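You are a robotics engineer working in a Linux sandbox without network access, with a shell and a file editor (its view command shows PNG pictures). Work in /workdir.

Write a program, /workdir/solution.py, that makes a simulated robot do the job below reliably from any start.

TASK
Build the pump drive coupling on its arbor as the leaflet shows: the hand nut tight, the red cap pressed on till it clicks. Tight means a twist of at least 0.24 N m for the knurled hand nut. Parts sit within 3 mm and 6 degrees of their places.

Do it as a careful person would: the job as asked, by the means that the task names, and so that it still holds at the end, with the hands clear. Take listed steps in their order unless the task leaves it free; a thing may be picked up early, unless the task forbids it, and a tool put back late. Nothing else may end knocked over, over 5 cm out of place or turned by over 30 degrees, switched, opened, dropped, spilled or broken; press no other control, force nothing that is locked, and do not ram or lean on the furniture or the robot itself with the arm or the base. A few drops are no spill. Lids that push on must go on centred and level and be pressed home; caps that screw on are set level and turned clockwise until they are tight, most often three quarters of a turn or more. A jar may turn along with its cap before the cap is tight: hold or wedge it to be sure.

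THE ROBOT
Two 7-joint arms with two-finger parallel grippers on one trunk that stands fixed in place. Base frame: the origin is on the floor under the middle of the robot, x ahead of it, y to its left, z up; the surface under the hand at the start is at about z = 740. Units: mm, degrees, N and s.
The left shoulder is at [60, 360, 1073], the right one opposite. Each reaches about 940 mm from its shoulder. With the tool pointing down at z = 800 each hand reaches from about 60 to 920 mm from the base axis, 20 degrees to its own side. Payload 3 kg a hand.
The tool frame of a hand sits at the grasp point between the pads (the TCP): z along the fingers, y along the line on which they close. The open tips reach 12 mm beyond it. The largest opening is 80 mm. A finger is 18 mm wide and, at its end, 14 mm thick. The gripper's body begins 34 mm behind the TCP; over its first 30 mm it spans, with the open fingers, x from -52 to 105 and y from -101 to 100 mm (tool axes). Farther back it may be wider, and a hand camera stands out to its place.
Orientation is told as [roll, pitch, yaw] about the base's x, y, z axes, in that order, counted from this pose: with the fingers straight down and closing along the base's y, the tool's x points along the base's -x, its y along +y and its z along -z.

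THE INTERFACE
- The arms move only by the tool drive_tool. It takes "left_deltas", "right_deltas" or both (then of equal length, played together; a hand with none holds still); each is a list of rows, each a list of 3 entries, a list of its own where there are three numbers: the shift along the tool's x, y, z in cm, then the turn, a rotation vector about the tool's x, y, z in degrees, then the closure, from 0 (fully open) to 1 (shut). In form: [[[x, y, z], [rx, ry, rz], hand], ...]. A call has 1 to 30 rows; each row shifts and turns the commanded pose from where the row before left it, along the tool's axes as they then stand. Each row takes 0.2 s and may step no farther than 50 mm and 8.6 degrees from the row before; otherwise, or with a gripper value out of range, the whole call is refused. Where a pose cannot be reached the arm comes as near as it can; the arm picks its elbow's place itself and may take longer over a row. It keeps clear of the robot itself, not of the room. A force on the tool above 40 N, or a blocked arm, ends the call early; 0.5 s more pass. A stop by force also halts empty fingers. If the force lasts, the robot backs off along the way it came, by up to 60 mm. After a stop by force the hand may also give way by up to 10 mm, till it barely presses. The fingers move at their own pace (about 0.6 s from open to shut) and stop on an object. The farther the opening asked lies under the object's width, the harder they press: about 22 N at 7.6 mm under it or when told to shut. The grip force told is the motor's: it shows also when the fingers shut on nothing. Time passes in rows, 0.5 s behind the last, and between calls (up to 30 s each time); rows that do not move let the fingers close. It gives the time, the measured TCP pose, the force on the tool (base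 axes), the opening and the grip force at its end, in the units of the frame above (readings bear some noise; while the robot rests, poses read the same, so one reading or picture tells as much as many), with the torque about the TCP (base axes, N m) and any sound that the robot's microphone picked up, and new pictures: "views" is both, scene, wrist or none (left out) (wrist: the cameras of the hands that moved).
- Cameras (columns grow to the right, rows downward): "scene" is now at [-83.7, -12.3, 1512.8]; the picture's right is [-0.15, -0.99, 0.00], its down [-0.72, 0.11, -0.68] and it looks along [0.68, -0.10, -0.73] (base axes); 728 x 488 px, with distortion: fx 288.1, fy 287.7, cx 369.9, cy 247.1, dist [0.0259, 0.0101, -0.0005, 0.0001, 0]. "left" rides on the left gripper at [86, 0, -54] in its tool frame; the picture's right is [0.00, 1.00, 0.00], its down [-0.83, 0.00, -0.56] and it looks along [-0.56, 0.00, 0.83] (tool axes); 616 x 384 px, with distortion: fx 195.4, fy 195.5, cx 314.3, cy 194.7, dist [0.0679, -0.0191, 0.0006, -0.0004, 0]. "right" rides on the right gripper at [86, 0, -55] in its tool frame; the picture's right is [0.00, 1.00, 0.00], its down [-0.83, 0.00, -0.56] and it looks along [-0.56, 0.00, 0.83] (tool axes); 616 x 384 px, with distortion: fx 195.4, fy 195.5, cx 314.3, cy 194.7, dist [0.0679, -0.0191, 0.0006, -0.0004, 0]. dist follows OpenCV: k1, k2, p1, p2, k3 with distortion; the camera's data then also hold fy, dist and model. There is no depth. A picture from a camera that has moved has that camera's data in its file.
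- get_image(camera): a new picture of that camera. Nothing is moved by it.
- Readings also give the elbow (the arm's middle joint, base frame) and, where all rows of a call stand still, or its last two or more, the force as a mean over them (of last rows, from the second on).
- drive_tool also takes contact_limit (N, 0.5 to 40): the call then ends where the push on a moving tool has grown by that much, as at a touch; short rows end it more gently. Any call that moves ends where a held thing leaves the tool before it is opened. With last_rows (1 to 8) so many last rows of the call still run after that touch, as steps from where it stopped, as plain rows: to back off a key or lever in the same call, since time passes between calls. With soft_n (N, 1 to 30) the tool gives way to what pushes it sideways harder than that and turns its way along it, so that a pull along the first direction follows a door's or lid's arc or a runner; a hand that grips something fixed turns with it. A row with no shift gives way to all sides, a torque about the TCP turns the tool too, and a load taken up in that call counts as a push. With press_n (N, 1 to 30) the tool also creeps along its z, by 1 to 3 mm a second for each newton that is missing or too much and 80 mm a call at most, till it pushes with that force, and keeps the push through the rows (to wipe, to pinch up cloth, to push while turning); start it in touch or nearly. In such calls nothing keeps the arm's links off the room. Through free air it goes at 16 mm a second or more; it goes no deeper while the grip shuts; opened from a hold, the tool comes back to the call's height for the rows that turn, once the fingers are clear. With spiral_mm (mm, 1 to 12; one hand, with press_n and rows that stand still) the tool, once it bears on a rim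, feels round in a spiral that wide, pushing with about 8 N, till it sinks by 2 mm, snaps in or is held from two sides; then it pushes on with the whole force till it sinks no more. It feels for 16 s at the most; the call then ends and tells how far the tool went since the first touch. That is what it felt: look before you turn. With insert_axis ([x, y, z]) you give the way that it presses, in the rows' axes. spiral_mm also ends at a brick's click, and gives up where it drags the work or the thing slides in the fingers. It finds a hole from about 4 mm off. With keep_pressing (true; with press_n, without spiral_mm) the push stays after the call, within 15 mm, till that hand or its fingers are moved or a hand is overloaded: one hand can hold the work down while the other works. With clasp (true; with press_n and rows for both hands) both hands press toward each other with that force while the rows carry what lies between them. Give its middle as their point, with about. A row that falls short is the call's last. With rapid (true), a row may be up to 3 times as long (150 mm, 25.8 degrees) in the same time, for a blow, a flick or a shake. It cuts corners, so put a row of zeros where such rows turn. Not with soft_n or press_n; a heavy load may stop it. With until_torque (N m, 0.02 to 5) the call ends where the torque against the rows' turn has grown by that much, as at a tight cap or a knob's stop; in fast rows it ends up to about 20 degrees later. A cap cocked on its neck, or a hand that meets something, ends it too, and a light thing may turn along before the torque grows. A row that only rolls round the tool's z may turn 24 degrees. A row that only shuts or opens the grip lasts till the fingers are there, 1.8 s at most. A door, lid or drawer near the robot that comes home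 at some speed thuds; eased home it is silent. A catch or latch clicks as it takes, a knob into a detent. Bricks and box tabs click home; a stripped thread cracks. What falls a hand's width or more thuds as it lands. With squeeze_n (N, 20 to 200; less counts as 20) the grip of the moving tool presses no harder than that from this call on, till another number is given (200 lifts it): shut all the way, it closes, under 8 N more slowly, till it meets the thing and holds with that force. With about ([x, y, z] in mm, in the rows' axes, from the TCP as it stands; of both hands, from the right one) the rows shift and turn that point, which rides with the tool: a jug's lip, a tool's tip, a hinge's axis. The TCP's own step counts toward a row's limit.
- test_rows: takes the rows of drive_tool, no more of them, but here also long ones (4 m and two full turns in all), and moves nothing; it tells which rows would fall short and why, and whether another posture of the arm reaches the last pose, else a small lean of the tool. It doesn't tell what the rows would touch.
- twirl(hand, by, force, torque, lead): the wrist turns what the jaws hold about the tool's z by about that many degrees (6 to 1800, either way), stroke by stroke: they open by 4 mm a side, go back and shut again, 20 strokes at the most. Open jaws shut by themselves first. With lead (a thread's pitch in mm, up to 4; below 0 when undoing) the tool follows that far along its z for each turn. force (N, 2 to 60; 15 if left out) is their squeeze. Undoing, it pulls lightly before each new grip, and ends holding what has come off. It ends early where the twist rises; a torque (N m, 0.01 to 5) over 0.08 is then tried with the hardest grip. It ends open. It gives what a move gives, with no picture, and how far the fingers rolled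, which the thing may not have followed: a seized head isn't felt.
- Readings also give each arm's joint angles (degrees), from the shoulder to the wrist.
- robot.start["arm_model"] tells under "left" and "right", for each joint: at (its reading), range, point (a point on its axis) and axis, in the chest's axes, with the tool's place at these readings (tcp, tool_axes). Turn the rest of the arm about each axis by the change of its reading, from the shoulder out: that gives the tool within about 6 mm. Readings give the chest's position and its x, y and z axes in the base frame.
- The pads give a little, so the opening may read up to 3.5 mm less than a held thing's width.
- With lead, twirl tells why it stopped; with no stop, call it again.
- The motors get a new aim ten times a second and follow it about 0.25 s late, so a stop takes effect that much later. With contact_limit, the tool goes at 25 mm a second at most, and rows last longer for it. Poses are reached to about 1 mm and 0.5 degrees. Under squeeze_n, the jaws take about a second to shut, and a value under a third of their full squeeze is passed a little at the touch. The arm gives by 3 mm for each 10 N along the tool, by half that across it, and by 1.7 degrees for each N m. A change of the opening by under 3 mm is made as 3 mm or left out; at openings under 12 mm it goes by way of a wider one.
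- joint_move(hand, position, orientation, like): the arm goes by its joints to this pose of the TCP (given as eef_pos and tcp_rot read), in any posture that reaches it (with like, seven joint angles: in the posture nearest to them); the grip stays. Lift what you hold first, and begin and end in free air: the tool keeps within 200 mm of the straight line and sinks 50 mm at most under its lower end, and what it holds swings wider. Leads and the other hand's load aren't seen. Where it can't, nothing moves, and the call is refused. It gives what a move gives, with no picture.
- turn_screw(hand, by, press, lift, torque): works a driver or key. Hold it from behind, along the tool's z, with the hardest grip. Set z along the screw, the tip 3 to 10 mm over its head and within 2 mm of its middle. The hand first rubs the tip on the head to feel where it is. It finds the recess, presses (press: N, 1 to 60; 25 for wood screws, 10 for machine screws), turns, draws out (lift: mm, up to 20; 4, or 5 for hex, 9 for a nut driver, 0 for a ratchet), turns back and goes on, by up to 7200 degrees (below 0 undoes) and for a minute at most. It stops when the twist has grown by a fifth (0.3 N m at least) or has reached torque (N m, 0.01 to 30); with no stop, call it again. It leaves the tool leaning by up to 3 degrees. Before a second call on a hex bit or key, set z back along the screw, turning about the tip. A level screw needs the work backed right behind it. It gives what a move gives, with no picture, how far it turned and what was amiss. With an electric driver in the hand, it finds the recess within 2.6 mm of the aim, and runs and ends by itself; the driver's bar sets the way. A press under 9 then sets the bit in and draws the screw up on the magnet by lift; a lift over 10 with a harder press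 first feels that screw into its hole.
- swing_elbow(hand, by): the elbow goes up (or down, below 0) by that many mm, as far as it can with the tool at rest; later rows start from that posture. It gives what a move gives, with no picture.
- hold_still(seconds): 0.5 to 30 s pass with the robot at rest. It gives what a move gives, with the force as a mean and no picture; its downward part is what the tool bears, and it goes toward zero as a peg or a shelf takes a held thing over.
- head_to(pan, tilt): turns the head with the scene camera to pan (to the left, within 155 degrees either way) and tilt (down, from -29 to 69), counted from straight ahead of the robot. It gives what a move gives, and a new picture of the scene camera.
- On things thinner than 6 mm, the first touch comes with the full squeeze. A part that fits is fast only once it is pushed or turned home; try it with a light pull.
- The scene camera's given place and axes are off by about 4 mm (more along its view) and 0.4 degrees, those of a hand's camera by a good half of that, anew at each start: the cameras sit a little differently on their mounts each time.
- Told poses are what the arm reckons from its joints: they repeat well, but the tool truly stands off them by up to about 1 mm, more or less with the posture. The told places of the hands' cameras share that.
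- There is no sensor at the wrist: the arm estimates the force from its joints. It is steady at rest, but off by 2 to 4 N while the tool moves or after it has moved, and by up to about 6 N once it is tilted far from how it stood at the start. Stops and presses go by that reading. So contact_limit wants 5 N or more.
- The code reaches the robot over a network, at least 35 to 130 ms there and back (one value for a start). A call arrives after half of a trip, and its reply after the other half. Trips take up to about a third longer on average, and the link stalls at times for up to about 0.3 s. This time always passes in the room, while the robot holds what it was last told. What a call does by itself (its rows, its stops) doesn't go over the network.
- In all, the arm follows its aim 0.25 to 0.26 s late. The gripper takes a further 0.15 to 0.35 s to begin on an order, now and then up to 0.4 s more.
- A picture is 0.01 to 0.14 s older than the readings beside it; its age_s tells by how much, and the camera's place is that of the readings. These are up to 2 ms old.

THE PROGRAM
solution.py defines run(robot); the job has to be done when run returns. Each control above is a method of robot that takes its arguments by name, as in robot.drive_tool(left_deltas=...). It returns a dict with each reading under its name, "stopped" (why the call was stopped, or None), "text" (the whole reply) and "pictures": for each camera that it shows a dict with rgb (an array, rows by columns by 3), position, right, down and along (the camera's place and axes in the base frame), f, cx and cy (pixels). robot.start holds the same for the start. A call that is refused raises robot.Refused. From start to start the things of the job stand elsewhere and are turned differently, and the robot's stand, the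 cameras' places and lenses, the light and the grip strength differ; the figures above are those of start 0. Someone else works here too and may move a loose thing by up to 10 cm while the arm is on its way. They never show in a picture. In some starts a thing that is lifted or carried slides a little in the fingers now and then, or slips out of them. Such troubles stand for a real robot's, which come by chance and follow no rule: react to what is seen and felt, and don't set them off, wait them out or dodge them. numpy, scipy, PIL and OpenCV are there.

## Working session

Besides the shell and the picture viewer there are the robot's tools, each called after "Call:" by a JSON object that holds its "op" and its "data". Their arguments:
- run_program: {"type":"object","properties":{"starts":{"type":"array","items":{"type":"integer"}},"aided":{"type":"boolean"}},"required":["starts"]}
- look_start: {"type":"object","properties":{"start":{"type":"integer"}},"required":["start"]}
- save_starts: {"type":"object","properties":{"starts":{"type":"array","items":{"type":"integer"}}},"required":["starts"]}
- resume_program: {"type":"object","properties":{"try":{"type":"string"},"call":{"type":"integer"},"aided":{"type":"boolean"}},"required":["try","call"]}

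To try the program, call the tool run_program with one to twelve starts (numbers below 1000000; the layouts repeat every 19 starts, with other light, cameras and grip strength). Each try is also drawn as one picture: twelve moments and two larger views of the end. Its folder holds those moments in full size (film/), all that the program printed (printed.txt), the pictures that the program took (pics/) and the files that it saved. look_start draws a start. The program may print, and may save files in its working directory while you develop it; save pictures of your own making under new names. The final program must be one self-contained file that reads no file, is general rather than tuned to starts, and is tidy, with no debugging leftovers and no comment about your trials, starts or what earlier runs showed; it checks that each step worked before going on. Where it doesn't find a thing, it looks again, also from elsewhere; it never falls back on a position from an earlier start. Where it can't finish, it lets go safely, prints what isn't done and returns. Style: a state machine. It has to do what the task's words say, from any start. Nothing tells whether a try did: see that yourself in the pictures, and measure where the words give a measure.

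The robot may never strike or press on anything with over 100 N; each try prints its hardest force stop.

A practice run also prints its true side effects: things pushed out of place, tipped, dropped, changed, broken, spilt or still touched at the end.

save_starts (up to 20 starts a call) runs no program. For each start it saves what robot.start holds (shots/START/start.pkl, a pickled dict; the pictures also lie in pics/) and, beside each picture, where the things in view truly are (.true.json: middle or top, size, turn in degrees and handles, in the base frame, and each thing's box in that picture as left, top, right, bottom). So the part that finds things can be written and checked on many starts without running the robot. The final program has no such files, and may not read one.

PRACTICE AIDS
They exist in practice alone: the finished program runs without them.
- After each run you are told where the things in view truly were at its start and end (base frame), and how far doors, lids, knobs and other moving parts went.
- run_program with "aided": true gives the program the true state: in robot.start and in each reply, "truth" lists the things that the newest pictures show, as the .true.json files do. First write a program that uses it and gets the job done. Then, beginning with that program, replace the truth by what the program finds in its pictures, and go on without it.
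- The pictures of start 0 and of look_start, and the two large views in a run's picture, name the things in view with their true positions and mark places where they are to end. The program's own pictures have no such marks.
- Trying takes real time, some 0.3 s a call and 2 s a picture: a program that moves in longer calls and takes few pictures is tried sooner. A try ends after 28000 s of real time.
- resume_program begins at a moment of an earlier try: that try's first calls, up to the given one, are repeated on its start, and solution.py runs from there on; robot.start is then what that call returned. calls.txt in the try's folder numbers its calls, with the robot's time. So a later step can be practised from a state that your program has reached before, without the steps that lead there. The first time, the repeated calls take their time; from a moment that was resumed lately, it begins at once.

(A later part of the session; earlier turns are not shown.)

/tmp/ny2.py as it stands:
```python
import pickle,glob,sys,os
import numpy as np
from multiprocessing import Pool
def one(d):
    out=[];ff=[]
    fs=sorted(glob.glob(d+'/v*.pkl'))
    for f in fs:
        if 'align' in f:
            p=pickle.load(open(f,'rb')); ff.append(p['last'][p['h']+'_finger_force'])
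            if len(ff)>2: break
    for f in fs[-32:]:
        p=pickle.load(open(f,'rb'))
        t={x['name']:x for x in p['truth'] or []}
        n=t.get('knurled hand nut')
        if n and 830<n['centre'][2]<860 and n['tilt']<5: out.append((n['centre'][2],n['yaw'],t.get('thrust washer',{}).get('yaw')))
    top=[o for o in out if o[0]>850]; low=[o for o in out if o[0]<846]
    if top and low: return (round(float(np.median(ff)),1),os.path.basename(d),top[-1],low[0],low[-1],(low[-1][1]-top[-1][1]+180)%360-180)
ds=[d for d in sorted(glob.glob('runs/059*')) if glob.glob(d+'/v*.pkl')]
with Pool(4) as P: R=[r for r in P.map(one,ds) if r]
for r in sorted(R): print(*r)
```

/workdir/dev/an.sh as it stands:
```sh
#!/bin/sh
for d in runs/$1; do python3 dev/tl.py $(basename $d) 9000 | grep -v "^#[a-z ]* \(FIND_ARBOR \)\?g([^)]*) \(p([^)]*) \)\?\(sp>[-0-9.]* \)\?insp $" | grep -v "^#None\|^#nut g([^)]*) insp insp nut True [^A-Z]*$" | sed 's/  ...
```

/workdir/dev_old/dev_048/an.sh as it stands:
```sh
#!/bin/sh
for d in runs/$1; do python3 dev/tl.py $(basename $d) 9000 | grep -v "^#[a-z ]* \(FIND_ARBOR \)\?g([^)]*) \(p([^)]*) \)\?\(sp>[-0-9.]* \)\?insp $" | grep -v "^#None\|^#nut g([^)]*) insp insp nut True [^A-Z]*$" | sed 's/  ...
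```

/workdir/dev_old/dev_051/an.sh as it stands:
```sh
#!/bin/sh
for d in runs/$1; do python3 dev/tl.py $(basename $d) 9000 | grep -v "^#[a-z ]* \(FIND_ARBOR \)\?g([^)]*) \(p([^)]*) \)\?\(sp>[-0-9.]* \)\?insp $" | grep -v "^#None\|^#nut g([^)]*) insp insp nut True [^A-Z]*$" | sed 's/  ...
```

Call:
{"op": "run_program", "data": {"starts": [184,179,146,108,180,126,187,188,189,190,191,192], "aided": true}}

```text
start 184: the program ran to its end; ended at 864 s after 388 calls; force stops 0; side effects: none; picture: runs/061_start184/film.png
truly, at the start (base frame, mm): drive pin middle [604.0, 165.0, 762.0], turned -94.0 degrees; coupling bush middle [652.0, -508.0, 757.0], turned 112.0 degrees; drive pin middle [724.0, 254.0, 762.0], turned -11.0 degrees; coupling bush middle [836.0, -330.0, 757.0], turned -161.0 degrees; drive pin middle [703.0, 51.0, 762.0], turned 105.0 degrees; coupling bush middle [663.0, -424.0, 757.0], turned 119.0 degrees; drive pin middle [944.0, 265.0, 762.0], turned 176.0 degrees; coupling bush middle [856.0, -451.0, 757.0], turned -130.0 degrees; square-bore drive hub middle [521.0, 38.0, 753.0], turned 163.0 degrees; spacer collar middle [686.0, 386.0, 745.0], turned 132.0 degrees; pump-side hub middle [740.0, -214.0, 756.0], turned -129.0 degrees; thrust washer middle [498.0, -351.0, 754.0], turned -74.0 degrees; knurled hand nut middle [798.0, -49.0, 748.0], turned 24.0 degrees; thread guard cap middle [847.0, 76.0, 747.0], turned 50.0 degrees; washer stand middle [498.0, -351.0, 746.0], turned -74.0 degrees; inlet dust cap middle [615.0, 510.0, 748.0], turned -90.0 degrees
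truly, at the end (base frame, mm): drive pin middle [712.0, -91.0, 788.0], turned 26.0 degrees; coupling bush middle [711.0, -39.0, 793.0], turned 144.0 degrees; drive pin middle [659.0, -91.0, 788.0], turned -162.0 degrees; coupling bush middle [659.0, -39.0, 793.0], turned -165.0 degrees; drive pin middle [711.0, -39.0, 788.0], turned -114.0 degrees; coupling bush middle [712.0, -91.0, 793.0], turned 21.0 degrees; drive pin middle [659.0, -39.0, 788.0], turned 3.0 degrees; coupling bush middle [660.0, -91.0, 793.0], turned -75.0 degrees; square-bore drive hub middle [685.0, -65.0, 777.0], turned -180.0 degrees; pump-side hub middle [685.0, -65.0, 816.0], turned -89.0 degrees; knurled hand nut middle [685.0, -65.0, 844.0], turned -151.0 degrees; thread guard cap middle [685.0, -65.0, 863.0], turned 82.0 degrees
The coupling is built.

start 179: the program ran to its end; ended at 988 s after 445 calls; force stops 0; side effects: none; picture: runs/061_start179/film.png
truly, at the start (base frame, mm): drive pin middle [892.0, 210.0, 762.0], turned 112.0 degrees; coupling bush middle [781.0, -26.0, 757.0], turned -125.0 degrees; drive pin middle [674.0, 110.0, 762.0], turned -8.0 degrees; coupling bush middle [725.0, -18.0, 757.0], turned 39.0 degrees; drive pin middle [516.0, 276.0, 762.0], turned -106.0 degrees; coupling bush middle [494.0, -100.0, 757.0], turned 15.0 degrees; drive pin middle [628.0, 92.0, 762.0], turned -161.0 degrees; coupling bush middle [688.0, -462.0, 757.0], turned 98.0 degrees; square-bore drive hub middle [488.0, 144.0, 753.0], turned 108.0 degrees; spacer collar middle [539.0, -23.0, 745.0], turned 11.0 degrees; pump-side hub middle [694.0, -284.0, 756.0], turned 29.0 degrees; thrust washer middle [487.0, -377.0, 754.0], turned -53.0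 degrees; knurled hand nut middle [512.0, -218.0, 748.0], turned -158.0 degrees; thread guard cap middle [592.0, 87.0, 747.0], turned 140.0 degrees; washer stand middle [487.0, -377.0, 746.0], turned -53.0 degrees; pin rack middle [725.0, 190.0, 750.0], turned -90.0 degrees
truly, at the end (base frame, mm): drive pin middle [609.0, -39.0, 788.0], turned 81.0 degrees; coupling bush middle [609.0, -39.0, 793.0], turned -138.0 degrees; coupling bush middle [662.0, -91.0, 793.0], turned -159.0 degrees; drive pin middle [610.0, -91.0, 788.0], turned -169.0 degrees; coupling bush middle [610.0, -92.0, 793.0], turned 29.0 degrees; drive pin middle [661.0, -39.0, 788.0], turned 59.0 degrees; coupling bush middle [661.0, -39.0, 793.0], turned 89.0 degrees; square-bore drive hub middle [635.0, -65.0, 777.0], turned 0.0 degrees; pump-side hub middle [635.0, -65.0, 816.0], turned 91.0 degrees; thrust washer middle [635.0, -65.0, 834.0], turned 12.0 degrees; knurled hand nut middle [635.0, -65.0, 844.0], turned 161.0 degrees; thread guard cap middle [635.0, -65.0, 863.0], turned 134.0 degrees
The collar has slipped out of the fingers; looking for it.
The bush has slipped out of the fingers; looking for it.
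The coupling is built.

start 146: the program ran to its end; ended at 934 s after 413 calls; force stops 0; side effects: none; picture: runs/061_start146/film.png
truly, at the start (base frame, mm): drive pin middle [604.0, 165.0, 762.0], turned -94.0 degrees; coupling bush middle [652.0, -508.0, 757.0], turned 112.0 degrees; drive pin middle [724.0, 254.0, 762.0], turned -11.0 degrees; coupling bush middle [836.0, -330.0, 757.0], turned -161.0 degrees; drive pin middle [703.0, 51.0, 762.0], turned 105.0 degrees; coupling bush middle [663.0, -424.0, 757.0], turned 119.0 degrees; drive pin middle [944.0, 265.0, 762.0], turned 176.0 degrees; coupling bush middle [856.0, -451.0, 757.0], turned -130.0 degrees; square-bore drive hub middle [521.0, 38.0, 753.0], turned 163.0 degrees; spacer collar middle [686.0, 386.0, 745.0], turned 132.0 degrees; pump-side hub middle [740.0, -214.0, 756.0], turned -129.0 degrees; thrust washer middle [498.0, -351.0, 754.0], turned -74.0 degrees; knurled hand nut middle [798.0, -49.0, 748.0], turned 24.0 degrees; thread guard cap middle [847.0, 76.0, 747.0], turned 50.0 degrees; pin rack middle [775.0, 190.0, 750.0], turned -90.0 degrees; inlet dust cap middle [615.0, 510.0, 748.0], turned -90.0 degrees
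truly, at the end (base frame, mm): drive pin middle [712.0, -90.0, 788.0], turned 26.0 degrees; coupling bush middle [711.0, -38.0, 793.0], turned 157.0 degrees; drive pin middle [711.0, -38.0, 788.0], turned 19.0 degrees; coupling bush middle [659.0, -39.0, 793.0], turned -166.0 degrees; drive pin middle [659.0, -91.0, 788.0], turned 64.0 degrees; coupling bush middle [712.0, -90.0, 793.0], turned 20.0 degrees; drive pin middle [658.0, -39.0, 788.0], turned 3.0 degrees; coupling bush middle [659.0, -91.0, 793.0], turned -91.0 degrees; square-bore drive hub middle [685.0, -65.0, 777.0], turned -179.0 degrees; pump-side hub middle [685.0, -65.0, 816.0], turned -90.0 degrees; knurled hand nut middle [685.0, -65.0, 844.0], turned -172.0 degrees; thread guard cap middle [685.0, -65.0, 863.0], turned 82.0 degrees
The coupling is built.

start 108: the program ran to its end; ended at 1035 s after 451 calls; force stops 0; side effects: none; picture: runs/061_start108/film.png
truly, at the start (base frame, mm): drive pin middle [604.0, 165.0, 762.0], turned -94.0 degrees; coupling bush middle [652.0, -508.0, 757.0], turned 112.0 degrees; drive pin middle [724.0, 254.0, 762.0], turned -11.0 degrees; coupling bush middle [836.0, -330.0, 757.0], turned -161.0 degrees; drive pin middle [703.0, 51.0, 762.0], turned 105.0 degrees; coupling bush middle [663.0, -424.0, 757.0], turned 119.0 degrees; drive pin middle [944.0, 265.0, 762.0], turned 176.0 degrees; coupling bush middle [856.0, -451.0, 757.0], turned -130.0 degrees; square-bore drive hub middle [521.0, 38.0, 753.0], turned 163.0 degrees; spacer collar middle [686.0, 386.0, 745.0], turned 132.0 degrees; pump-side hub middle [740.0, -214.0, 756.0], turned -129.0 degrees; thrust washer middle [498.0, -351.0, 754.0], turned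 -74.0 degrees; knurled hand nut middle [798.0, -49.0, 748.0], turned 24.0 degrees; thread guard cap middle [847.0, 76.0, 747.0], turned 50.0 degrees; washer stand middle [498.0, -351.0, 746.0], turned -74.0 degrees; pin rack middle [775.0, 190.0, 750.0], turned -90.0 degrees
truly, at the end (base frame, mm): drive pin middle [712.0, -91.0, 788.0], turned 57.0 degrees; coupling bush middle [659.0, -91.0, 793.0], turned -67.0 degrees; drive pin middle [712.0, -39.0, 788.0], turned 51.0 degrees; coupling bush middle [711.0, -39.0, 793.0], turned 97.0 degrees; drive pin middle [659.0, -39.0, 788.0], turned 5.0 degrees; coupling bush middle [712.0, -91.0, 793.0], turned 21.0 degrees; drive pin middle [659.0, -91.0, 788.0], turned -87.0 degrees; coupling bush middle [659.0, -39.0, 793.0], turned -136.0 degrees; square-bore drive hub middle [685.0, -65.0, 777.0], turned 180.0 degrees; pump-side hub middle [685.0, -65.0, 816.0], turned -89.0 degrees; knurled hand nut middle [685.0, -65.0, 844.0], turned -142.0 degrees; thread guard cap middle [685.0, -65.0, 863.0], turned 68.0 degrees
The cap could not be taken where it was seen; looking again.
The coupling is built.

start 180: the program ran to its end; ended at 976 s after 440 calls; force stops 0; side effects: none; picture: runs/061_start180/film.png
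truly, at the start (base frame, mm): drive pin middle [635.0, 257.0, 762.0], turned -137.0 degrees; coupling bush middle [770.0, -58.0, 757.0], turned -99.0 degrees; drive pin middle [645.0, 210.0, 762.0], turned -146.0 degrees; coupling bush middle [647.0, -369.0, 757.0], turned 47.0 degrees; drive pin middle [773.0, 111.0, 762.0], turned 70.0 degrees; coupling bush middle [857.0, -340.0, 757.0], turned 39.0 degrees; drive pin middle [730.0, 118.0, 762.0], turned 138.0 degrees; coupling bush middle [575.0, -291.0, 757.0], turned -18.0 degrees; square-bore drive hub middle [549.0, 430.0, 753.0], turned 69.0 degrees; spacer collar middle [488.0, 125.0, 745.0], turned -130.0 degrees; pump-side hub middle [465.0, -83.0, 756.0], turned -135.0 degrees; thrust washer middle [675.0, -261.0, 754.0], turned -116.0 degrees; knurled hand nut middle [824.0, -173.0, 748.0], turned -64.0 degrees; thread guard cap middle [807.0, 382.0, 747.0], turned 99.0 degrees; washer stand middle [675.0, -261.0, 746.0], turned -116.0 degrees; pin rack middle [725.0, 340.0, 750.0], turned -90.0 degrees
truly, at the end (base frame, mm): drive pin middle [661.0, 112.0, 788.0], turned -49.0 degrees; coupling bush middle [661.0, 112.0, 793.0], turned 113.0 degrees; coupling bush middle [609.0, 111.0, 793.0], turned 130.0 degrees; drive pin middle [609.0, 112.0, 788.0], turned 8.0 degrees; coupling bush middle [609.0, 59.0, 793.0], turned 99.0 degrees; drive pin middle [609.0, 59.0, 788.0], turned 125.0 degrees; coupling bush middle [661.0, 60.0, 793.0], turned -127.0 degrees; square-bore drive hub middle [635.0, 86.0, 777.0], turned 0.0 degrees; pump-side hub middle [635.0, 85.0, 816.0], turned -89.0 degrees; thrust washer middle [635.0, 85.0, 834.0], turned 17.0 degrees; knurled hand nut middle [635.0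, 85.0, 844.0], turned -75.0 degrees; thread guard cap middle [635.0, 85.0, 863.0], turned 62.0 degrees
The bush could not be taken where it was seen; looking again.
The bush could not be taken where it was seen; looking again.
The coupling is built.

start 126: the program ran to its end; ended at 1242 s after 536 calls; force stops 0; side effects: none; picture: runs/061_start126/film.png
truly, at the start (base frame, mm): drive pin middle [530.0, 139.0, 762.0], turned 31.0 degrees; coupling bush middle [769.0, 14.0, 757.0], turned -113.0 degrees; drive pin middle [663.0, 320.0, 762.0], turned 142.0 degrees; coupling bush middle [706.0, -284.0, 757.0], turned 126.0 degrees; drive pin middle [669.0, -103.0, 762.0], turned -137.0 degrees; coupling bush middle [883.0, -338.0, 757.0], turned -160.0 degrees; drive pin middle [770.0, 335.0, 762.0], turned -8.0 degrees; coupling bush middle [781.0, -288.0, 757.0], turned -108.0 degrees; square-bore drive hub middle [466.0, 15.0, 753.0], turned 65.0 degrees; spacer collar middle [840.0, 255.0, 745.0], turned 27.0 degrees; pump-side hub middle [602.0, -198.0, 756.0], turned 31.0 degrees; thrust washer middle [506.0, -327.0, 754.0], turned -68.0 degrees; knurled hand nut middle [735.0, -152.0, 748.0], turned -122.0 degrees; thread guard cap middle [647.0, 149.0, 747.0], turned 102.0 degrees; washer stand middle [506.0, -327.0, 746.0], turned -68.0 degrees; pin rack middle [725.0, 240.0, 750.0], turned -90.0 degrees
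truly, at the end (base frame, mm): drive pin middle [661.0, 11.0, 788.0], turned 131.0 degrees; coupling bush middle [661.0, 11.0, 793.0], turned 102.0 degrees; coupling bush middle [609.0, 11.0, 793.0], turned -29.0 degrees; drive pin middle [609.0, 11.0, 788.0], turned -174.0 degrees; coupling bush middle [609.0, -41.0, 793.0], turned -150.0 degrees; drive pin middle [609.0, -41.0, 788.0], turned 2.0 degrees; coupling bush middle [661.0, -41.0, 793.0], turned 71.0 degrees; square-bore drive hub middle [635.0, -15.0, 777.0], turned 89.0 degrees; pump-side hub middle [635.0, -15.0, 816.0], turned -180.0 degrees; thrust washer middle [635.0, -15.0, 834.0], turned 15.0 degrees; knurled hand nut middle [635.0, -15.0, 844.0], turned -102.0 degrees; thread guard cap middle [635.0, -15.0, 863.0], turned 94.0 degrees
The pin has slipped out of the fingers; looking for it.
The bush has slipped out of the fingers; looking for it.
The cap could not be taken where it was seen; looking again.
The coupling is built.

start 187: the program ran to its end; ended at 994 s after 441 calls; force stops 0; side effects: none; picture: runs/061_start187/film.png
truly, at the start (base frame, mm): drive pin middle [723.0, 279.0, 762.0], turned -76.0 degrees; coupling bush middle [756.0, -73.0, 757.0], turned 10.0 degrees; drive pin middle [542.0, 52.0, 762.0], turned -79.0 degrees; coupling bush middle [655.0, -90.0, 757.0], turned -90.0 degrees; drive pin middle [792.0, 38.0, 762.0], turned 155.0 degrees; coupling bush middle [759.0, -293.0, 757.0], turned 180.0 degrees; drive pin middle [597.0, 378.0, 762.0], turned -100.0 degrees; coupling bush middle [820.0, -138.0, 757.0], turned -127.0 degrees; square-bore drive hub middle [634.0, 275.0, 753.0], turned 92.0 degrees; spacer collar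 middle [503.0, 398.0, 745.0], turned 159.0 degrees; pump-side hub middle [555.0, -107.0, 756.0], turned -118.0 degrees; thrust washer middle [674.0, -199.0, 754.0], turned -103.0 degrees; knurled hand nut middle [755.0, -213.0, 748.0], turned 140.0 degrees; thread guard cap middle [837.0, 338.0, 747.0], turned -104.0 degrees; pin rack middle [775.0, 340.0, 750.0], turned -90.0 degrees; washer stand middle [674.0, -199.0, 746.0], turned -103.0 degrees
truly, at the end (base frame, mm): drive pin middle [659.0, 111.0, 788.0], turned 64.0 degrees; coupling bush middle [659.0, 111.0, 793.0], turned -4.0 degrees; coupling bush middle [711.0, 111.0, 793.0], turned 111.0 degrees; drive pin middle [659.0, 59.0, 788.0], turned -155.0 degrees; coupling bush middle [712.0, 59.0, 793.0], turned 69.0 degrees; drive pin middle [711.0, 111.0, 788.0], turned 4.0 degrees; coupling bush middle [659.0, 59.0, 793.0], turned -78.0 degrees; square-bore drive hub middle [685.0, 85.0, 777.0], turned 90.0 degrees; pump-side hub middle [685.0, 85.0, 816.0], turned -89.0 degrees; thrust washer middle [685.0, 85.0, 834.0], turned 12.0 degrees; knurled hand nut middle [685.0, 85.0, 844.0], turned 117.0 degrees; thread guard cap middle [685.0, 85.0, 863.0], turned -179.0 degrees
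The coupling is built.

start 188: the program ran to its end; ended at 847 s after 372 calls; force stops 0; side effects: none; picture: runs/061_start188/film.png
truly, at the start (base frame, mm): drive pin middle [638.0, 253.0, 762.0], turned 82.0 degrees; coupling bush middle [685.0, -204.0, 757.0], turned -152.0 degrees; drive pin middle [720.0, -44.0, 762.0], turned 178.0 degrees; coupling bush middle [777.0, -192.0, 757.0], turned -64.0 degrees; drive pin middle [763.0, 58.0, 762.0], turned 113.0 degrees; coupling bush middle [456.0, 131.0, 757.0], turned 170.0 degrees; drive pin middle [752.0, 125.0, 762.0], turned 115.0 degrees; coupling bush middle [764.0, -352.0, 757.0], turned 166.0 degrees; square-bore drive hub middle [376.0, 245.0, 753.0], turned 165.0 degrees; spacer collar middle [798.0, 336.0, 745.0], turned -65.0 degrees; pump-side hub middle [617.0, -72.0, 756.0], turned 11.0 degrees; thrust washer middle [536.0, -203.0, 754.0], turned -123.0 degrees; knurled hand nut middle [834.0, -305.0, 748.0], turned -22.0 degrees; thread guard cap middle [767.0, 182.0, 747.0], turned -9.0 degrees; washer stand middle [536.0, -203.0, 746.0], turned -123.0 degrees; pin rack middle [725.0, 340.0, 750.0], turned -90.0 degrees
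truly, at the end (base frame, mm): coupling bush middle [661.0, 112.0, 793.0], turned 67.0 degrees; drive pin middle [608.0, 111.0, 788.0], turned 169.0 degrees; coupling bush middle [609.0, 58.0, 793.0], turned -14.0 degrees; drive pin middle [609.0, 58.0, 788.0], turned 113.0 degrees; coupling bush middle [662.0, 60.0, 793.0], turned -180.0 degrees; drive pin middle [661.0, 112.0, 788.0], turned -75.0 degrees; coupling bush middle [608.0, 111.0, 793.0], turned -150.0 degrees; square-bore drive hub middle [635.0, 85.0, 777.0], turned 92.0 degrees; pump-side hub middle [635.0, 85.0, 816.0], turned -180.0 degrees; thrust washer middle [635.0, 85.0, 834.0], turned -161.0 degrees; knurled hand nut middle [635.0, 85.0, 844.0], turned -76.0 degrees; thread guard cap middle [635.0, 85.0, 863.0], turned -73.0 degrees
The coupling is built.

start 189: the program ran to its end; ended at 1141 s after 495 calls; force stops 0; side effects: none; picture: runs/061_start189/film.png
truly, at the start (base frame, mm): drive pin middle [770.0, 67.0, 762.0], turned 137.0 degrees; coupling bush middle [696.0, -172.0, 757.0], turned 147.0 degrees; drive pin middle [505.0, 301.0, 762.0], turned -44.0 degrees; coupling bush middle [761.0, -360.0, 757.0], turned -108.0 degrees; drive pin middle [728.0, 237.0, 762.0], turned 58.0 degrees; coupling bush middle [762.0, 27.0, 757.0], turned -179.0 degrees; drive pin middle [632.0, -103.0, 762.0], turned -107.0 degrees; coupling bush middle [887.0, -396.0, 757.0], turned 5.0 degrees; square-bore drive hub middle [888.0, 323.0, 753.0], turned 85.0 degrees; spacer collar middle [660.0, 318.0, 745.0], turned 88.0 degrees; pump-side hub middle [420.0, -174.0, 756.0], turned -118.0 degrees; thrust washer middle [668.0, -283.0, 754.0], turned -121.0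 degrees; knurled hand nut middle [539.0, -205.0, 748.0], turned -96.0 degrees; thread guard cap middle [717.0, 327.0, 747.0], turned -114.0 degrees; pin rack middle [775.0, 240.0, 750.0], turned -90.0 degrees
truly, at the end (base frame, mm): drive pin middle [659.0, -41.0, 788.0], turned 146.0 degrees; coupling bush middle [712.0, -41.0, 793.0], turned 60.0 degrees; drive pin middle [712.0, 11.0, 788.0], turned 67.0 degrees; coupling bush middle [711.0, 12.0, 793.0], turned -127.0 degrees; drive pin middle [659.0, 11.0, 788.0], turned -151.0 degrees; coupling bush middle [659.0, -41.0, 793.0], turned -153.0 degrees; coupling bush middle [659.0, 11.0, 793.0], turned 155.0 degrees; square-bore drive hub middle [685.0, -15.0, 777.0], turned 90.0 degrees; pump-side hub middle [685.0, -15.0, 816.0], turned -89.0 degrees; thrust washer middle [685.0, -14.0, 834.0], turned 13.0 degrees; knurled hand nut middle [685.0, -15.0, 844.0], turned -143.0 degrees; thread guard cap middle [685.0, -15.0, 863.0], turned -162.0 degrees
The bush has slipped out of the fingers; looking for it.
The coupling is built.

start 190: the program ran to its end; ended at 1314 s after 588 calls; force stops 1, the hardest at 40 N; side effects: none; picture: runs/061_start190/film.png
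truly, at the start (base frame, mm): drive pin middle [761.0, -117.0, 762.0], turned -132.0 degrees; coupling bush middle [554.0, -218.0, 757.0], turned 105.0 degrees; drive pin middle [662.0, 15.0, 762.0], turned -90.0 degrees; coupling bush middle [749.0, -57.0, 757.0], turned 65.0 degrees; drive pin middle [627.0, 174.0, 762.0], turned -58.0 degrees; coupling bush middle [827.0, -422.0, 757.0], turned -90.0 degrees; drive pin middle [464.0, -89.0, 762.0], turned -160.0 degrees; coupling bush middle [486.0, -396.0, 757.0], turned -148.0 degrees; square-bore drive hub middle [557.0, 62.0, 753.0], turned 66.0 degrees; spacer collar middle [639.0, 235.0, 745.0], turned 168.0 degrees; pump-side hub middle [682.0, -440.0, 756.0], turned -179.0 degrees; thrust washer middle [642.0, -346.0, 754.0], turned -85.0 degrees; knurled hand nut middle [660.0, -275.0, 748.0], turned 8.0 degrees; thread guard cap middle [786.0, 229.0, 747.0], turned -105.0 degrees; pin rack middle [725.0, 140.0, 750.0], turned -90.0 degrees; washer stand middle [642.0, -346.0, 746.0], turned -85.0 degrees
truly, at the end (base frame, mm): coupling bush middle [662.0, -89.0, 793.0], turned 104.0 degrees; drive pin middle [661.0, -142.0, 788.0], turned 121.0 degrees; coupling bush middle [608.0, -140.0, 793.0], turned 59.0 degrees; drive pin middle [610.0, -88.0, 788.0], turned 152.0 degrees; coupling bush middle [609.0, -88.0, 793.0], turned -143.0 degrees; drive pin middle [662.0, -89.0, 788.0], turned 150.0 degrees; coupling bush middle [661.0, -141.0, 793.0], turned 143.0 degrees; square-bore drive hub middle [635.0, -115.0, 777.0], turned -1.0 degrees; pump-side hub middle [635.0, -115.0, 816.0], turned 179.0 degrees; thrust washer middle [635.0, -116.0, 834.0], turned -21.0 degrees; knurled hand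 nut middle [635.0, -115.0, 844.0], turned -53.0 degrees; thread guard cap middle [635.0, -115.0, 863.0], turned 162.0 degrees
The drive hub has slipped out of the fingers; looking for it.
The drive hub has slipped out of the fingers; looking for it.
The bush has slipped out of the fingers; looking for it.
The coupling is built.

start 191: the program ran to its end; ended at 1002 s after 435 calls; force stops 0; side effects: none; picture: runs/061_start191/film.png
truly, at the start (base frame, mm): drive pin middle [668.0, 287.0, 762.0], turned 124.0 degrees; coupling bush middle [602.0, -383.0, 757.0], turned 82.0 degrees; drive pin middle [727.0, 101.0, 762.0], turned 77.0 degrees; coupling bush middle [765.0, 42.0, 757.0], turned 19.0 degrees; drive pin middle [391.0, 250.0, 762.0], turned 34.0 degrees; coupling bush middle [596.0, -103.0, 757.0], turned 10.0 degrees; drive pin middle [797.0, 278.0, 762.0], turned -138.0 degrees; coupling bush middle [720.0, -79.0, 757.0], turned -109.0 degrees; square-bore drive hub middle [523.0, 192.0, 753.0], turned -150.0 degrees; spacer collar middle [514.0, -18.0, 745.0], turned -149.0 degrees; pump-side hub middle [713.0, -210.0, 756.0], turned 161.0 degrees; thrust washer middle [487.0, -248.0, 754.0], turned -95.0 degrees; knurled hand nut middle [494.0, -135.0, 748.0], turned -141.0 degrees; thread guard cap middle [626.0, 216.0, 747.0], turned -179.0 degrees; washer stand middle [487.0, -248.0, 746.0], turned -95.0 degrees
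truly, at the end (base frame, mm): coupling bush middle [661.0, 62.0, 793.0], turned 71.0 degrees; drive pin middle [609.0, 9.0, 788.0], turned 138.0 degrees; coupling bush middle [609.0, 9.0, 793.0], turned -135.0 degrees; drive pin middle [661.0, 61.0, 788.0], turned 124.0 degrees; coupling bush middle [661.0, 9.0, 793.0], turned -89.0 degrees; drive pin middle [609.0, 61.0, 788.0], turned 62.0 degrees; coupling bush middle [609.0, 61.0, 793.0], turned -109.0 degrees; square-bore drive hub middle [635.0, 35.0, 777.0], turned 180.0 degrees; pump-side hub middle [635.0, 35.0, 816.0], turned -180.0 degrees; thrust washer middle [635.0, 35.0, 834.0], turned 11.0 degrees; knurled hand nut middle [635.0, 35.0, 844.0], turned 169.0 degrees; thread guard cap middle [635.0, 35.0, 863.0], turned 163.0 degrees
The bush could not be taken where it was seen; looking again.
The pump hub has slipped out of the fingers; looking for it.
The coupling is built.

start 192: the program ran to its end; ended at 838 s after 371 calls; force stops 0; side effects: none; picture: runs/061_start192/film.png
truly, at the start (base frame, mm): drive pin middle [757.0, 47.0, 762.0], turned 89.0 degrees; coupling bush middle [680.0, -341.0, 757.0], turned -133.0 degrees; drive pin middle [756.0, 13.0, 762.0], turned -37.0 degrees; coupling bush middle [573.0, -290.0, 757.0], turned -111.0 degrees; drive pin middle [570.0, 137.0, 762.0], turned 133.0 degrees; coupling bush middle [789.0, -252.0, 757.0], turned 0.0 degrees; drive pin middle [788.0, 124.0, 762.0], turned -86.0 degrees; coupling bush middle [783.0, -379.0, 757.0], turned -70.0 degrees; square-bore drive hub middle [836.0, 267.0, 753.0], turned -60.0 degrees; spacer collar middle [590.0, 83.0, 745.0], turned -165.0 degrees; pump-side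 hub middle [428.0, -91.0, 756.0], turned -134.0 degrees; thrust washer middle [501.0, -370.0, 754.0], turned -60.0 degrees; knurled hand nut middle [658.0, -278.0, 748.0], turned 156.0 degrees; thread guard cap middle [454.0, 85.0, 747.0], turned 34.0 degrees; washer stand middle [501.0, -370.0, 746.0], turned -60.0 degrees; pin rack middle [725.0, 190.0, 750.0], turned -90.0 degrees
truly, at the end (base frame, mm): drive pin middle [609.0, -91.0, 788.0], turned 109.0 degrees; coupling bush middle [661.0, -39.0, 793.0], turned -151.0 degrees; drive pin middle [661.0, -91.0, 788.0], turned 63.0 degrees; coupling bush middle [661.0, -91.0, 793.0], turned 149.0 degrees; drive pin middle [661.0, -39.0, 788.0], turned 62.0 degrees; coupling bush middle [609.0, -92.0, 793.0], turned 165.0 degrees; drive pin middle [609.0, -39.0, 788.0], turned -155.0 degrees; coupling bush middle [609.0, -39.0, 793.0], turned -50.0 degrees; square-bore drive hub middle [635.0, -65.0, 777.0], turned 90.0 degrees; spacer collar middle [635.0, -65.0, 795.0], turned 175.0 degrees; pump-side hub middle [635.0, -65.0, 816.0], turned -89.0 degrees; thrust washer middle [635.0, -65.0, 834.0], turned 14.0 degrees; knurled hand nut middle [635.0, -65.0, 844.0], turned 123.0 degrees; thread guard cap middle [635.0, -65.0, 863.0], turned 20.0 degrees
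The coupling is built.
```

```bash
cd /workdir; dev/an.sh '061*' 700; sed -i "s#runs/059\*#runs/061*#" /tmp/ny2.py; python3 /tmp/ny2.py; grep -il crack runs/061*/log.txt
```

```text
061_start108 
#pin g(r y180 t15 c13) close(0.41 e[-1.3, -0.1, -0.5]) insp 
#pin g(l y-200 t45 c62) close(0.43 e[-0.7, 0.7, -0.5]) STAGE set down [461.83 -1.65 769.98] -41.99 45.1 STUDY st(l0 0.92 e[-0.4 1.2 -0.5] t0) g(l y-90 t15 c12) insp 
#bush STUDY st(l0 0.82 e[-0.1 -1.6 -0.5] t0) g(r y30 t15 c15) insp 
#cap g(l y-180 t30 c16) close(0.1 e[13.7, -66.8, -0.4]) MISS SURVEY g(l y-170 t30 c15) p(t30) insp 
061_start126 
#pin g(r y90 t15 c12) drop RECOVER LOST SURVEY s(0.58 e2 t90) T(pin [717, -137, 746] 90) g(l y-40 t15 c13) close(0.54 e[-0.4, 0.4, -0.5]) insp 
#pin STUDY st(l90 0.55 e[-0.8 0.8 -0.1] t90) g(r y141 t8 c139) STAGE set down [418.11 19.17 753.71] 46.64 8.3 STUDY st(l90 0.6 e[-0.8 -0.7 -0.1] t90) g(r y136 t45 c17) close(0.65 e[-1.7, -3.7, -0.1]) p(t-45) insp 
#bush g(r y110 t30 c11) p(t30) drop RECOVER LOST SURVEY s(0.72 e2 t90) T(bush [686, -273, 752] 90) g(r y150 t15 c13) insp 
#bush g(l y-170 t30 c15) p(t30) insp(z2.05 s0.85 n75 t[0.0]) 
#bush STUDY st(l90 0.82 e[1.3 -1.1 -0.3] t90) g(r y-29 t45 c23) p(t-45) insp 
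#cap g(l y-120 t0 c4) close(0.01 e[29.8, -95.3, -0.4]) MISS SURVEY g(l y-60 t0 c4) off [0.2 -0.3 -5.] 5.26 insp 
061_start146 
#pin g(l y-200 t45 c61) STAGE set down [461.72 -1.55 770.29] -41.99 45.1 STUDY st(l0 0.9 e[-1.5 -1.2 -0.5] t0) g(r y90 t15 c9) insp 
#cap g(l y-180 t30 c16) p(t30) off [0.9 0.1 -6.7] 7.2 insp 
061_start179 
#collar g(r y10 t0 c14) drop RECOVER LOST SURVEY g(r y150 t0 c15) insp 
#pin g(l y-180 t15 c24) close(0.54 e[-2.3, 0.4, -0.5]) sp>-0.8 insp 
#bush g(r y50 t15 c9) drop RECOVER LOST SURVEY s(0.8 e1 t90) T(bush [543, -77, 752] 90) g(r y170 t15 c15) insp 
#bush STUDY st(l90 0.9 e[0.1 1.1 -0.3] t90) g(l y-153 t45 c20) p(t-45) insp 
#cap g(l y-70 t0 c4) off [0.3 -0.1 -4.2] 4.21 insp 
061_start180 
#bush g(r y40 t30 c10) close(0.03 e[67.8, -56.4, -0.5]) MISS SURVEY g(r y50 t30 c10) p(t30) insp 
#bush g(r y150 t15 c17) close(0.38 e[1.6, -1.7, -0.5]) MISS SURVEY s(0.45 e2 t0) STUDY st(l0 0.52 e[-2.2 0.5 -0.5] t0) g(r y150 t15 c20) insp 
#washer g(r y-30 t0 c11) ih([5.6 0.89 -0.54] 0.11 0.77 87 err [-1.2 1.7 -1.1] tilt 0) sp>2.0 insp(z1.89 s0.71 n63 t[0.0]) 
#cap g(l y-40 t0 c6) off [0.6 -0.1 -5.9] 6.33 insp 
061_start184 
#pin g(l y-200 t45 c60) close(0.52 e[2.7, 0.3, -0.5]) STAGE set down [461.56 -1.41 769.9] -41.99 45.0 STUDY st(l0 0.94 e[1.8 0. -0.5] t0) g(r y90 t15 c9) close(0.53 e[1.8, 0.7, -0.5]) insp 
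#cap g(l y-180 t30 c16) p(t30) off [-0.6 -0.9 -4.4] 4.81 insp 
061_start187 
#pin g(l y-40 t15 c10) close(0.47 e[-0.4, -0.0, -0.5]) insp 
#pin STUDY st(l0 0.86 e[-0.1 0.3 -0.5] t0) g(l y-170 t15 c14) insp 
#pin STUDY st(l90 0.41 e[51. -25.5 -16.1] t0) SURVEY g(l y10 t15 c17) insp 
#cap g(l y0 t0 c8) off [-0.2 -0.5 -4.9] 4.93 insp 
061_start188 
#pin g(l y-150 t15 c12) close(0.46 e[-1.7, -0.2, -0.5]) insp 
#cap g(l y-10 t0 c4) off [0.4 -0.6 -4.4] 4.56 insp 
061_start189 
#drive hub FIND_ARBOR SURVEY s(0.56 e1 t0) STUDY st(l0 0.55 e[-0.2 0.8 -0.1] t0) g(l y-130 t45 c22) p(t45) insp 
#pin SURVEY s(0.46 e66 t0) SURVEY s(0.55 e1 t0) STUDY st(l0 0.73 e[0.1 1.1 -0.5] t0) g(l y0 t15 c13) insp 
#bush g(r y190 t30 c17) p(t30) drop RECOVER LOST SURVEY s(0.47 e2 t90) T(bush [760, -408, 752] 90) g(l y-130 t0 c23) insp 
#bush STUDY st(l90 0.78 e[1.5 -1.7 -0.3] t90) g(r y191 t45 c49) close(0.84 e[2.9, -2.1, -0.3]) p(t-45) insp 
#cap g(l y-30 t0 c4) off [0.3 0. -8.] 8.11 insp 
061_start190 
#drive hub FIND_ARBOR s(0.59 e2 t0) STUDY st(l0 0.78 e[0.1 -0.4 -0.3] t0) g(r y150 t45 c14) p(t45) drop RECOVER LOST SURVEY STUDY st(l0 0.8 e[0.4 0.3 -0.3] t0) g(r y150 t45 c15) p(t45) drop RECOVER LOST SURVEY STUDY st(l0 0.8 e[0.1 0.3 -0.5] t0) g(r y150 t45 c15) p(t45) insp 
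#bush g(l y-180 t30 c17) p(t30) drop RECOVER LOST SURVEY s(0.74 e2 t90) T(bush [748, -42, 752] 90) g(r y200 t15 c17) insp 
#bush STUDY st(l90 0.84 e[-0.2 -2.2 -0.3] t90) g(r y-2 t8 c128) STAGE set down [411.19 11.85 753.86] 46.64 8.0 STUDY st(l90 0.85 e[0.1 -0.4 -0.3] t90) g(l y-43 t45 c18) p(t-45) sp>33.7 insp 
#pump hub g(r y90 t45 c11) p(t45) ih([-0.24 0.29 -12.85] 0.34 0.75 260 err [0.1 -1.9 -0.1] tilt 0 yaw 0.6) insp 
#nut g(r y50 t0 c0) insp !! [552] stopped in row 4 (right hand): F passed its limit at 40 N (the readings are from af insp nut True [0.03 -0.42 96.] 0.68 err [-0.1 -2.1 -0.4] tilt 0 
#cap g(l y-10 t0 c8) off [0.3 -0.1 -7.6] 7.92 insp 
061_start191 
#bush g(r y70 t15 c10) insp(z-2.4 s0.97 n32 t[0.0]) 
#bush g(l y-140 t15 c14) close(0.03 e[44.8, 40.0, -0.5]) MISS SURVEY g(r y40 t15 c15) insp 
#pump hub g(r y120 t45 c12) p(t45) drop RECOVER LOST SURVEY STUDY st(l0 0.79 e[-1.2 1.5 -0.7] t0) g(r y120 t45 c12) p(t45) insp 
#cap g(l y-60 t0 c4) off [-0.4 -0.9 -5.1] 5.34 insp 
061_start192 
#pin g(r y230 t15 c20) close(0.52 e[1.6, 0.7, -0.5]) insp 
#pin g(l y-170 t15 c11) insp(z1.89 s0.77 n155 t[0.0]) 
#pin g(l y-140 t15 c20) close(0.53 e[0.6, 0.7, -0.5]) insp 
#nut g(r y50 t0 c1) insp insp(z1.9 s0.71 n80 t[0.0]) nut True [0.27 0.25 98.] 0.71 err [1.4 -1.8 1.8] tilt 0 
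21.9 061_start189 (854.0, -110.0, 14.0) (844.0, -143.0, 13.0) (844.0, -143.0, 13.0) -33.0
22.0 061_start190 (854.0, 4.0, -19.0) (844.0, -53.0, -21.0) (844.0, -53.0, -21.0) -57.0
23.3 061_start146 (854.0, -122.0, 11.0) (844.0, -172.0, 10.0) (844.0, -172.0, 10.0) -50.0
24.9 061_start184 (854.0, -122.0, 13.0) (844.0, -151.0, 12.0) (844.0, -151.0, 12.0) -29.0
34.8 061_start191 (854.0, -165.0, 11.0) (844.0, 169.0, 11.0) (844.0, 169.0, 11.0) -26.0
35.3 061_start126 (854.0, -75.0, 16.0) (844.0, -102.0, 15.0) (844.0, -102.0, 15.0) -27.0
36.8 061_start179 (854.0, -172.0, 13.0) (844.0, 161.0, 12.0) (844.0, 161.0, 12.0) -27.0
36.9 061_start180 (854.0, -47.0, 18.0) (844.0, -75.0, 17.0) (844.0, -75.0, 17.0) -28.0
39.2 061_start192 (854.0, 151.0, 15.0) (844.0, 123.0, 14.0) (844.0, 123.0, 14.0) -28.0
39.6 061_start188 (854.0, -27.0, -159.0) (844.0, -76.0, -161.0) (844.0, -76.0, -161.0) -49.0
41.1 061_start108 (854.0, -122.0, 13.0) (844.0, -142.0, 12.0) (844.0, -142.0, 12.0) -20.0
44.2 061_start187 (854.0, 144.0, 13.0) (844.0, 117.0, 12.0) (844.0, 117.0, 12.0) -27.0
```

```bash
cd /workdir; grep -n -B12 -A14 '\[552\]' runs/061_start190/log.txt | cut -c1-260
```

```text
621-  stroke 220.0 105.21 34.4 [5.2 5.1 0.5] [-0.16 -0.12 -0.01]
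622-  stroke 220.0 104.14 34.4 [ 0.   6.1 -0.3] [-0.1   0.06  0.05]
623-  stroke 220.0 103.07 34.8 [ 0.8  4.  -0.2] [-0.12 -0.13  0.13]
624-  stroke 220.0 102.0 35.2 [5.4 4.9 0.8] [-0.05  0.    0.09]
625-  stroke 220.0 100.93 34.4 [0.6 3.  0.1] [ 0.02 -0.06  0.01]
626-  stroke 220.0 99.86 34.8 [ 1.2  3.  -0.2] [-0.01  0.03 -0.01]
627-  stroke 220.0 98.79 35.2 [ 0.9  4.2 -0.2] [-0.12 -0.04  0.04]
628-  stroke 220.0 97.72 34.4 [ 0.3 -0.8  1.4] [ 0.04 -0.11  0.02]
629-  stroke 220.0 96.65 34.4 [ 0.4  0.9 -0.7] [-0.04  0.03  0.18]
630-STATE tighten nut 1220.1
631-  stroke 150.0 95.77 34.4 [-3.7 -0.1  0.7] [-0.2   0.01  0.37]
632-  stroke 144.17 95.77 35.2 [-1.8  2.3  0.7] [-0.09 -0.11  0.02]
633:   [552] stopped in row 4 (right hand): F passed its limit at 40 N (the readings are from after the stop); the commanded pose is now the measured one
634-  stroke 44.18 95.77 34.8 [ 0.1 -0.6  1. ] [ 0.19 -0.15  0.  ]
635-  stroke 143.88 95.77 35.2 [-0.7 -0.7  0.6] [ 0.04 -0.09  0.29]
636-STATE check_nut nut 1259.3
637-   [560] stopped in row 2 (right hand): the torque grew by the amount asked; the commanded pose is now the measured one
638-  stroke 1.88 95.77 34.4 [-1.7 -0.7  1.6] [ 0.06 -0.37  0.2 ]
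639-   [564] stopped in row 3 (right hand): the torque grew by the amount asked; the commanded pose is now the measured one
640-  stroke 7.78 95.77 34.4 [-1.1 -0.3 -0.1] [-0.01 -0.23  0.06]
641-   pic 567
642-  register [ 0.52  0.2  -0.03] 0.83 135
643-  seat 1 0.68 76
644-  inspect [ 0.55 -0.22 -0.03] -0.03 0.68 76 err [-0.1 -2.1 -0.4] tilt 0
645-  nut True [ 0.03 -0.42 96.  ] 0.68 err [-0.1 -2.1 -0.4] tilt 0
646-STATE choose cap 1273.5
647-  grasp left [785.65 228.4  753.99] -10.0 0 o 38.0 tip 2 0.0 0 0 sk 0.0 cost 7.76 q3 -6.2
```

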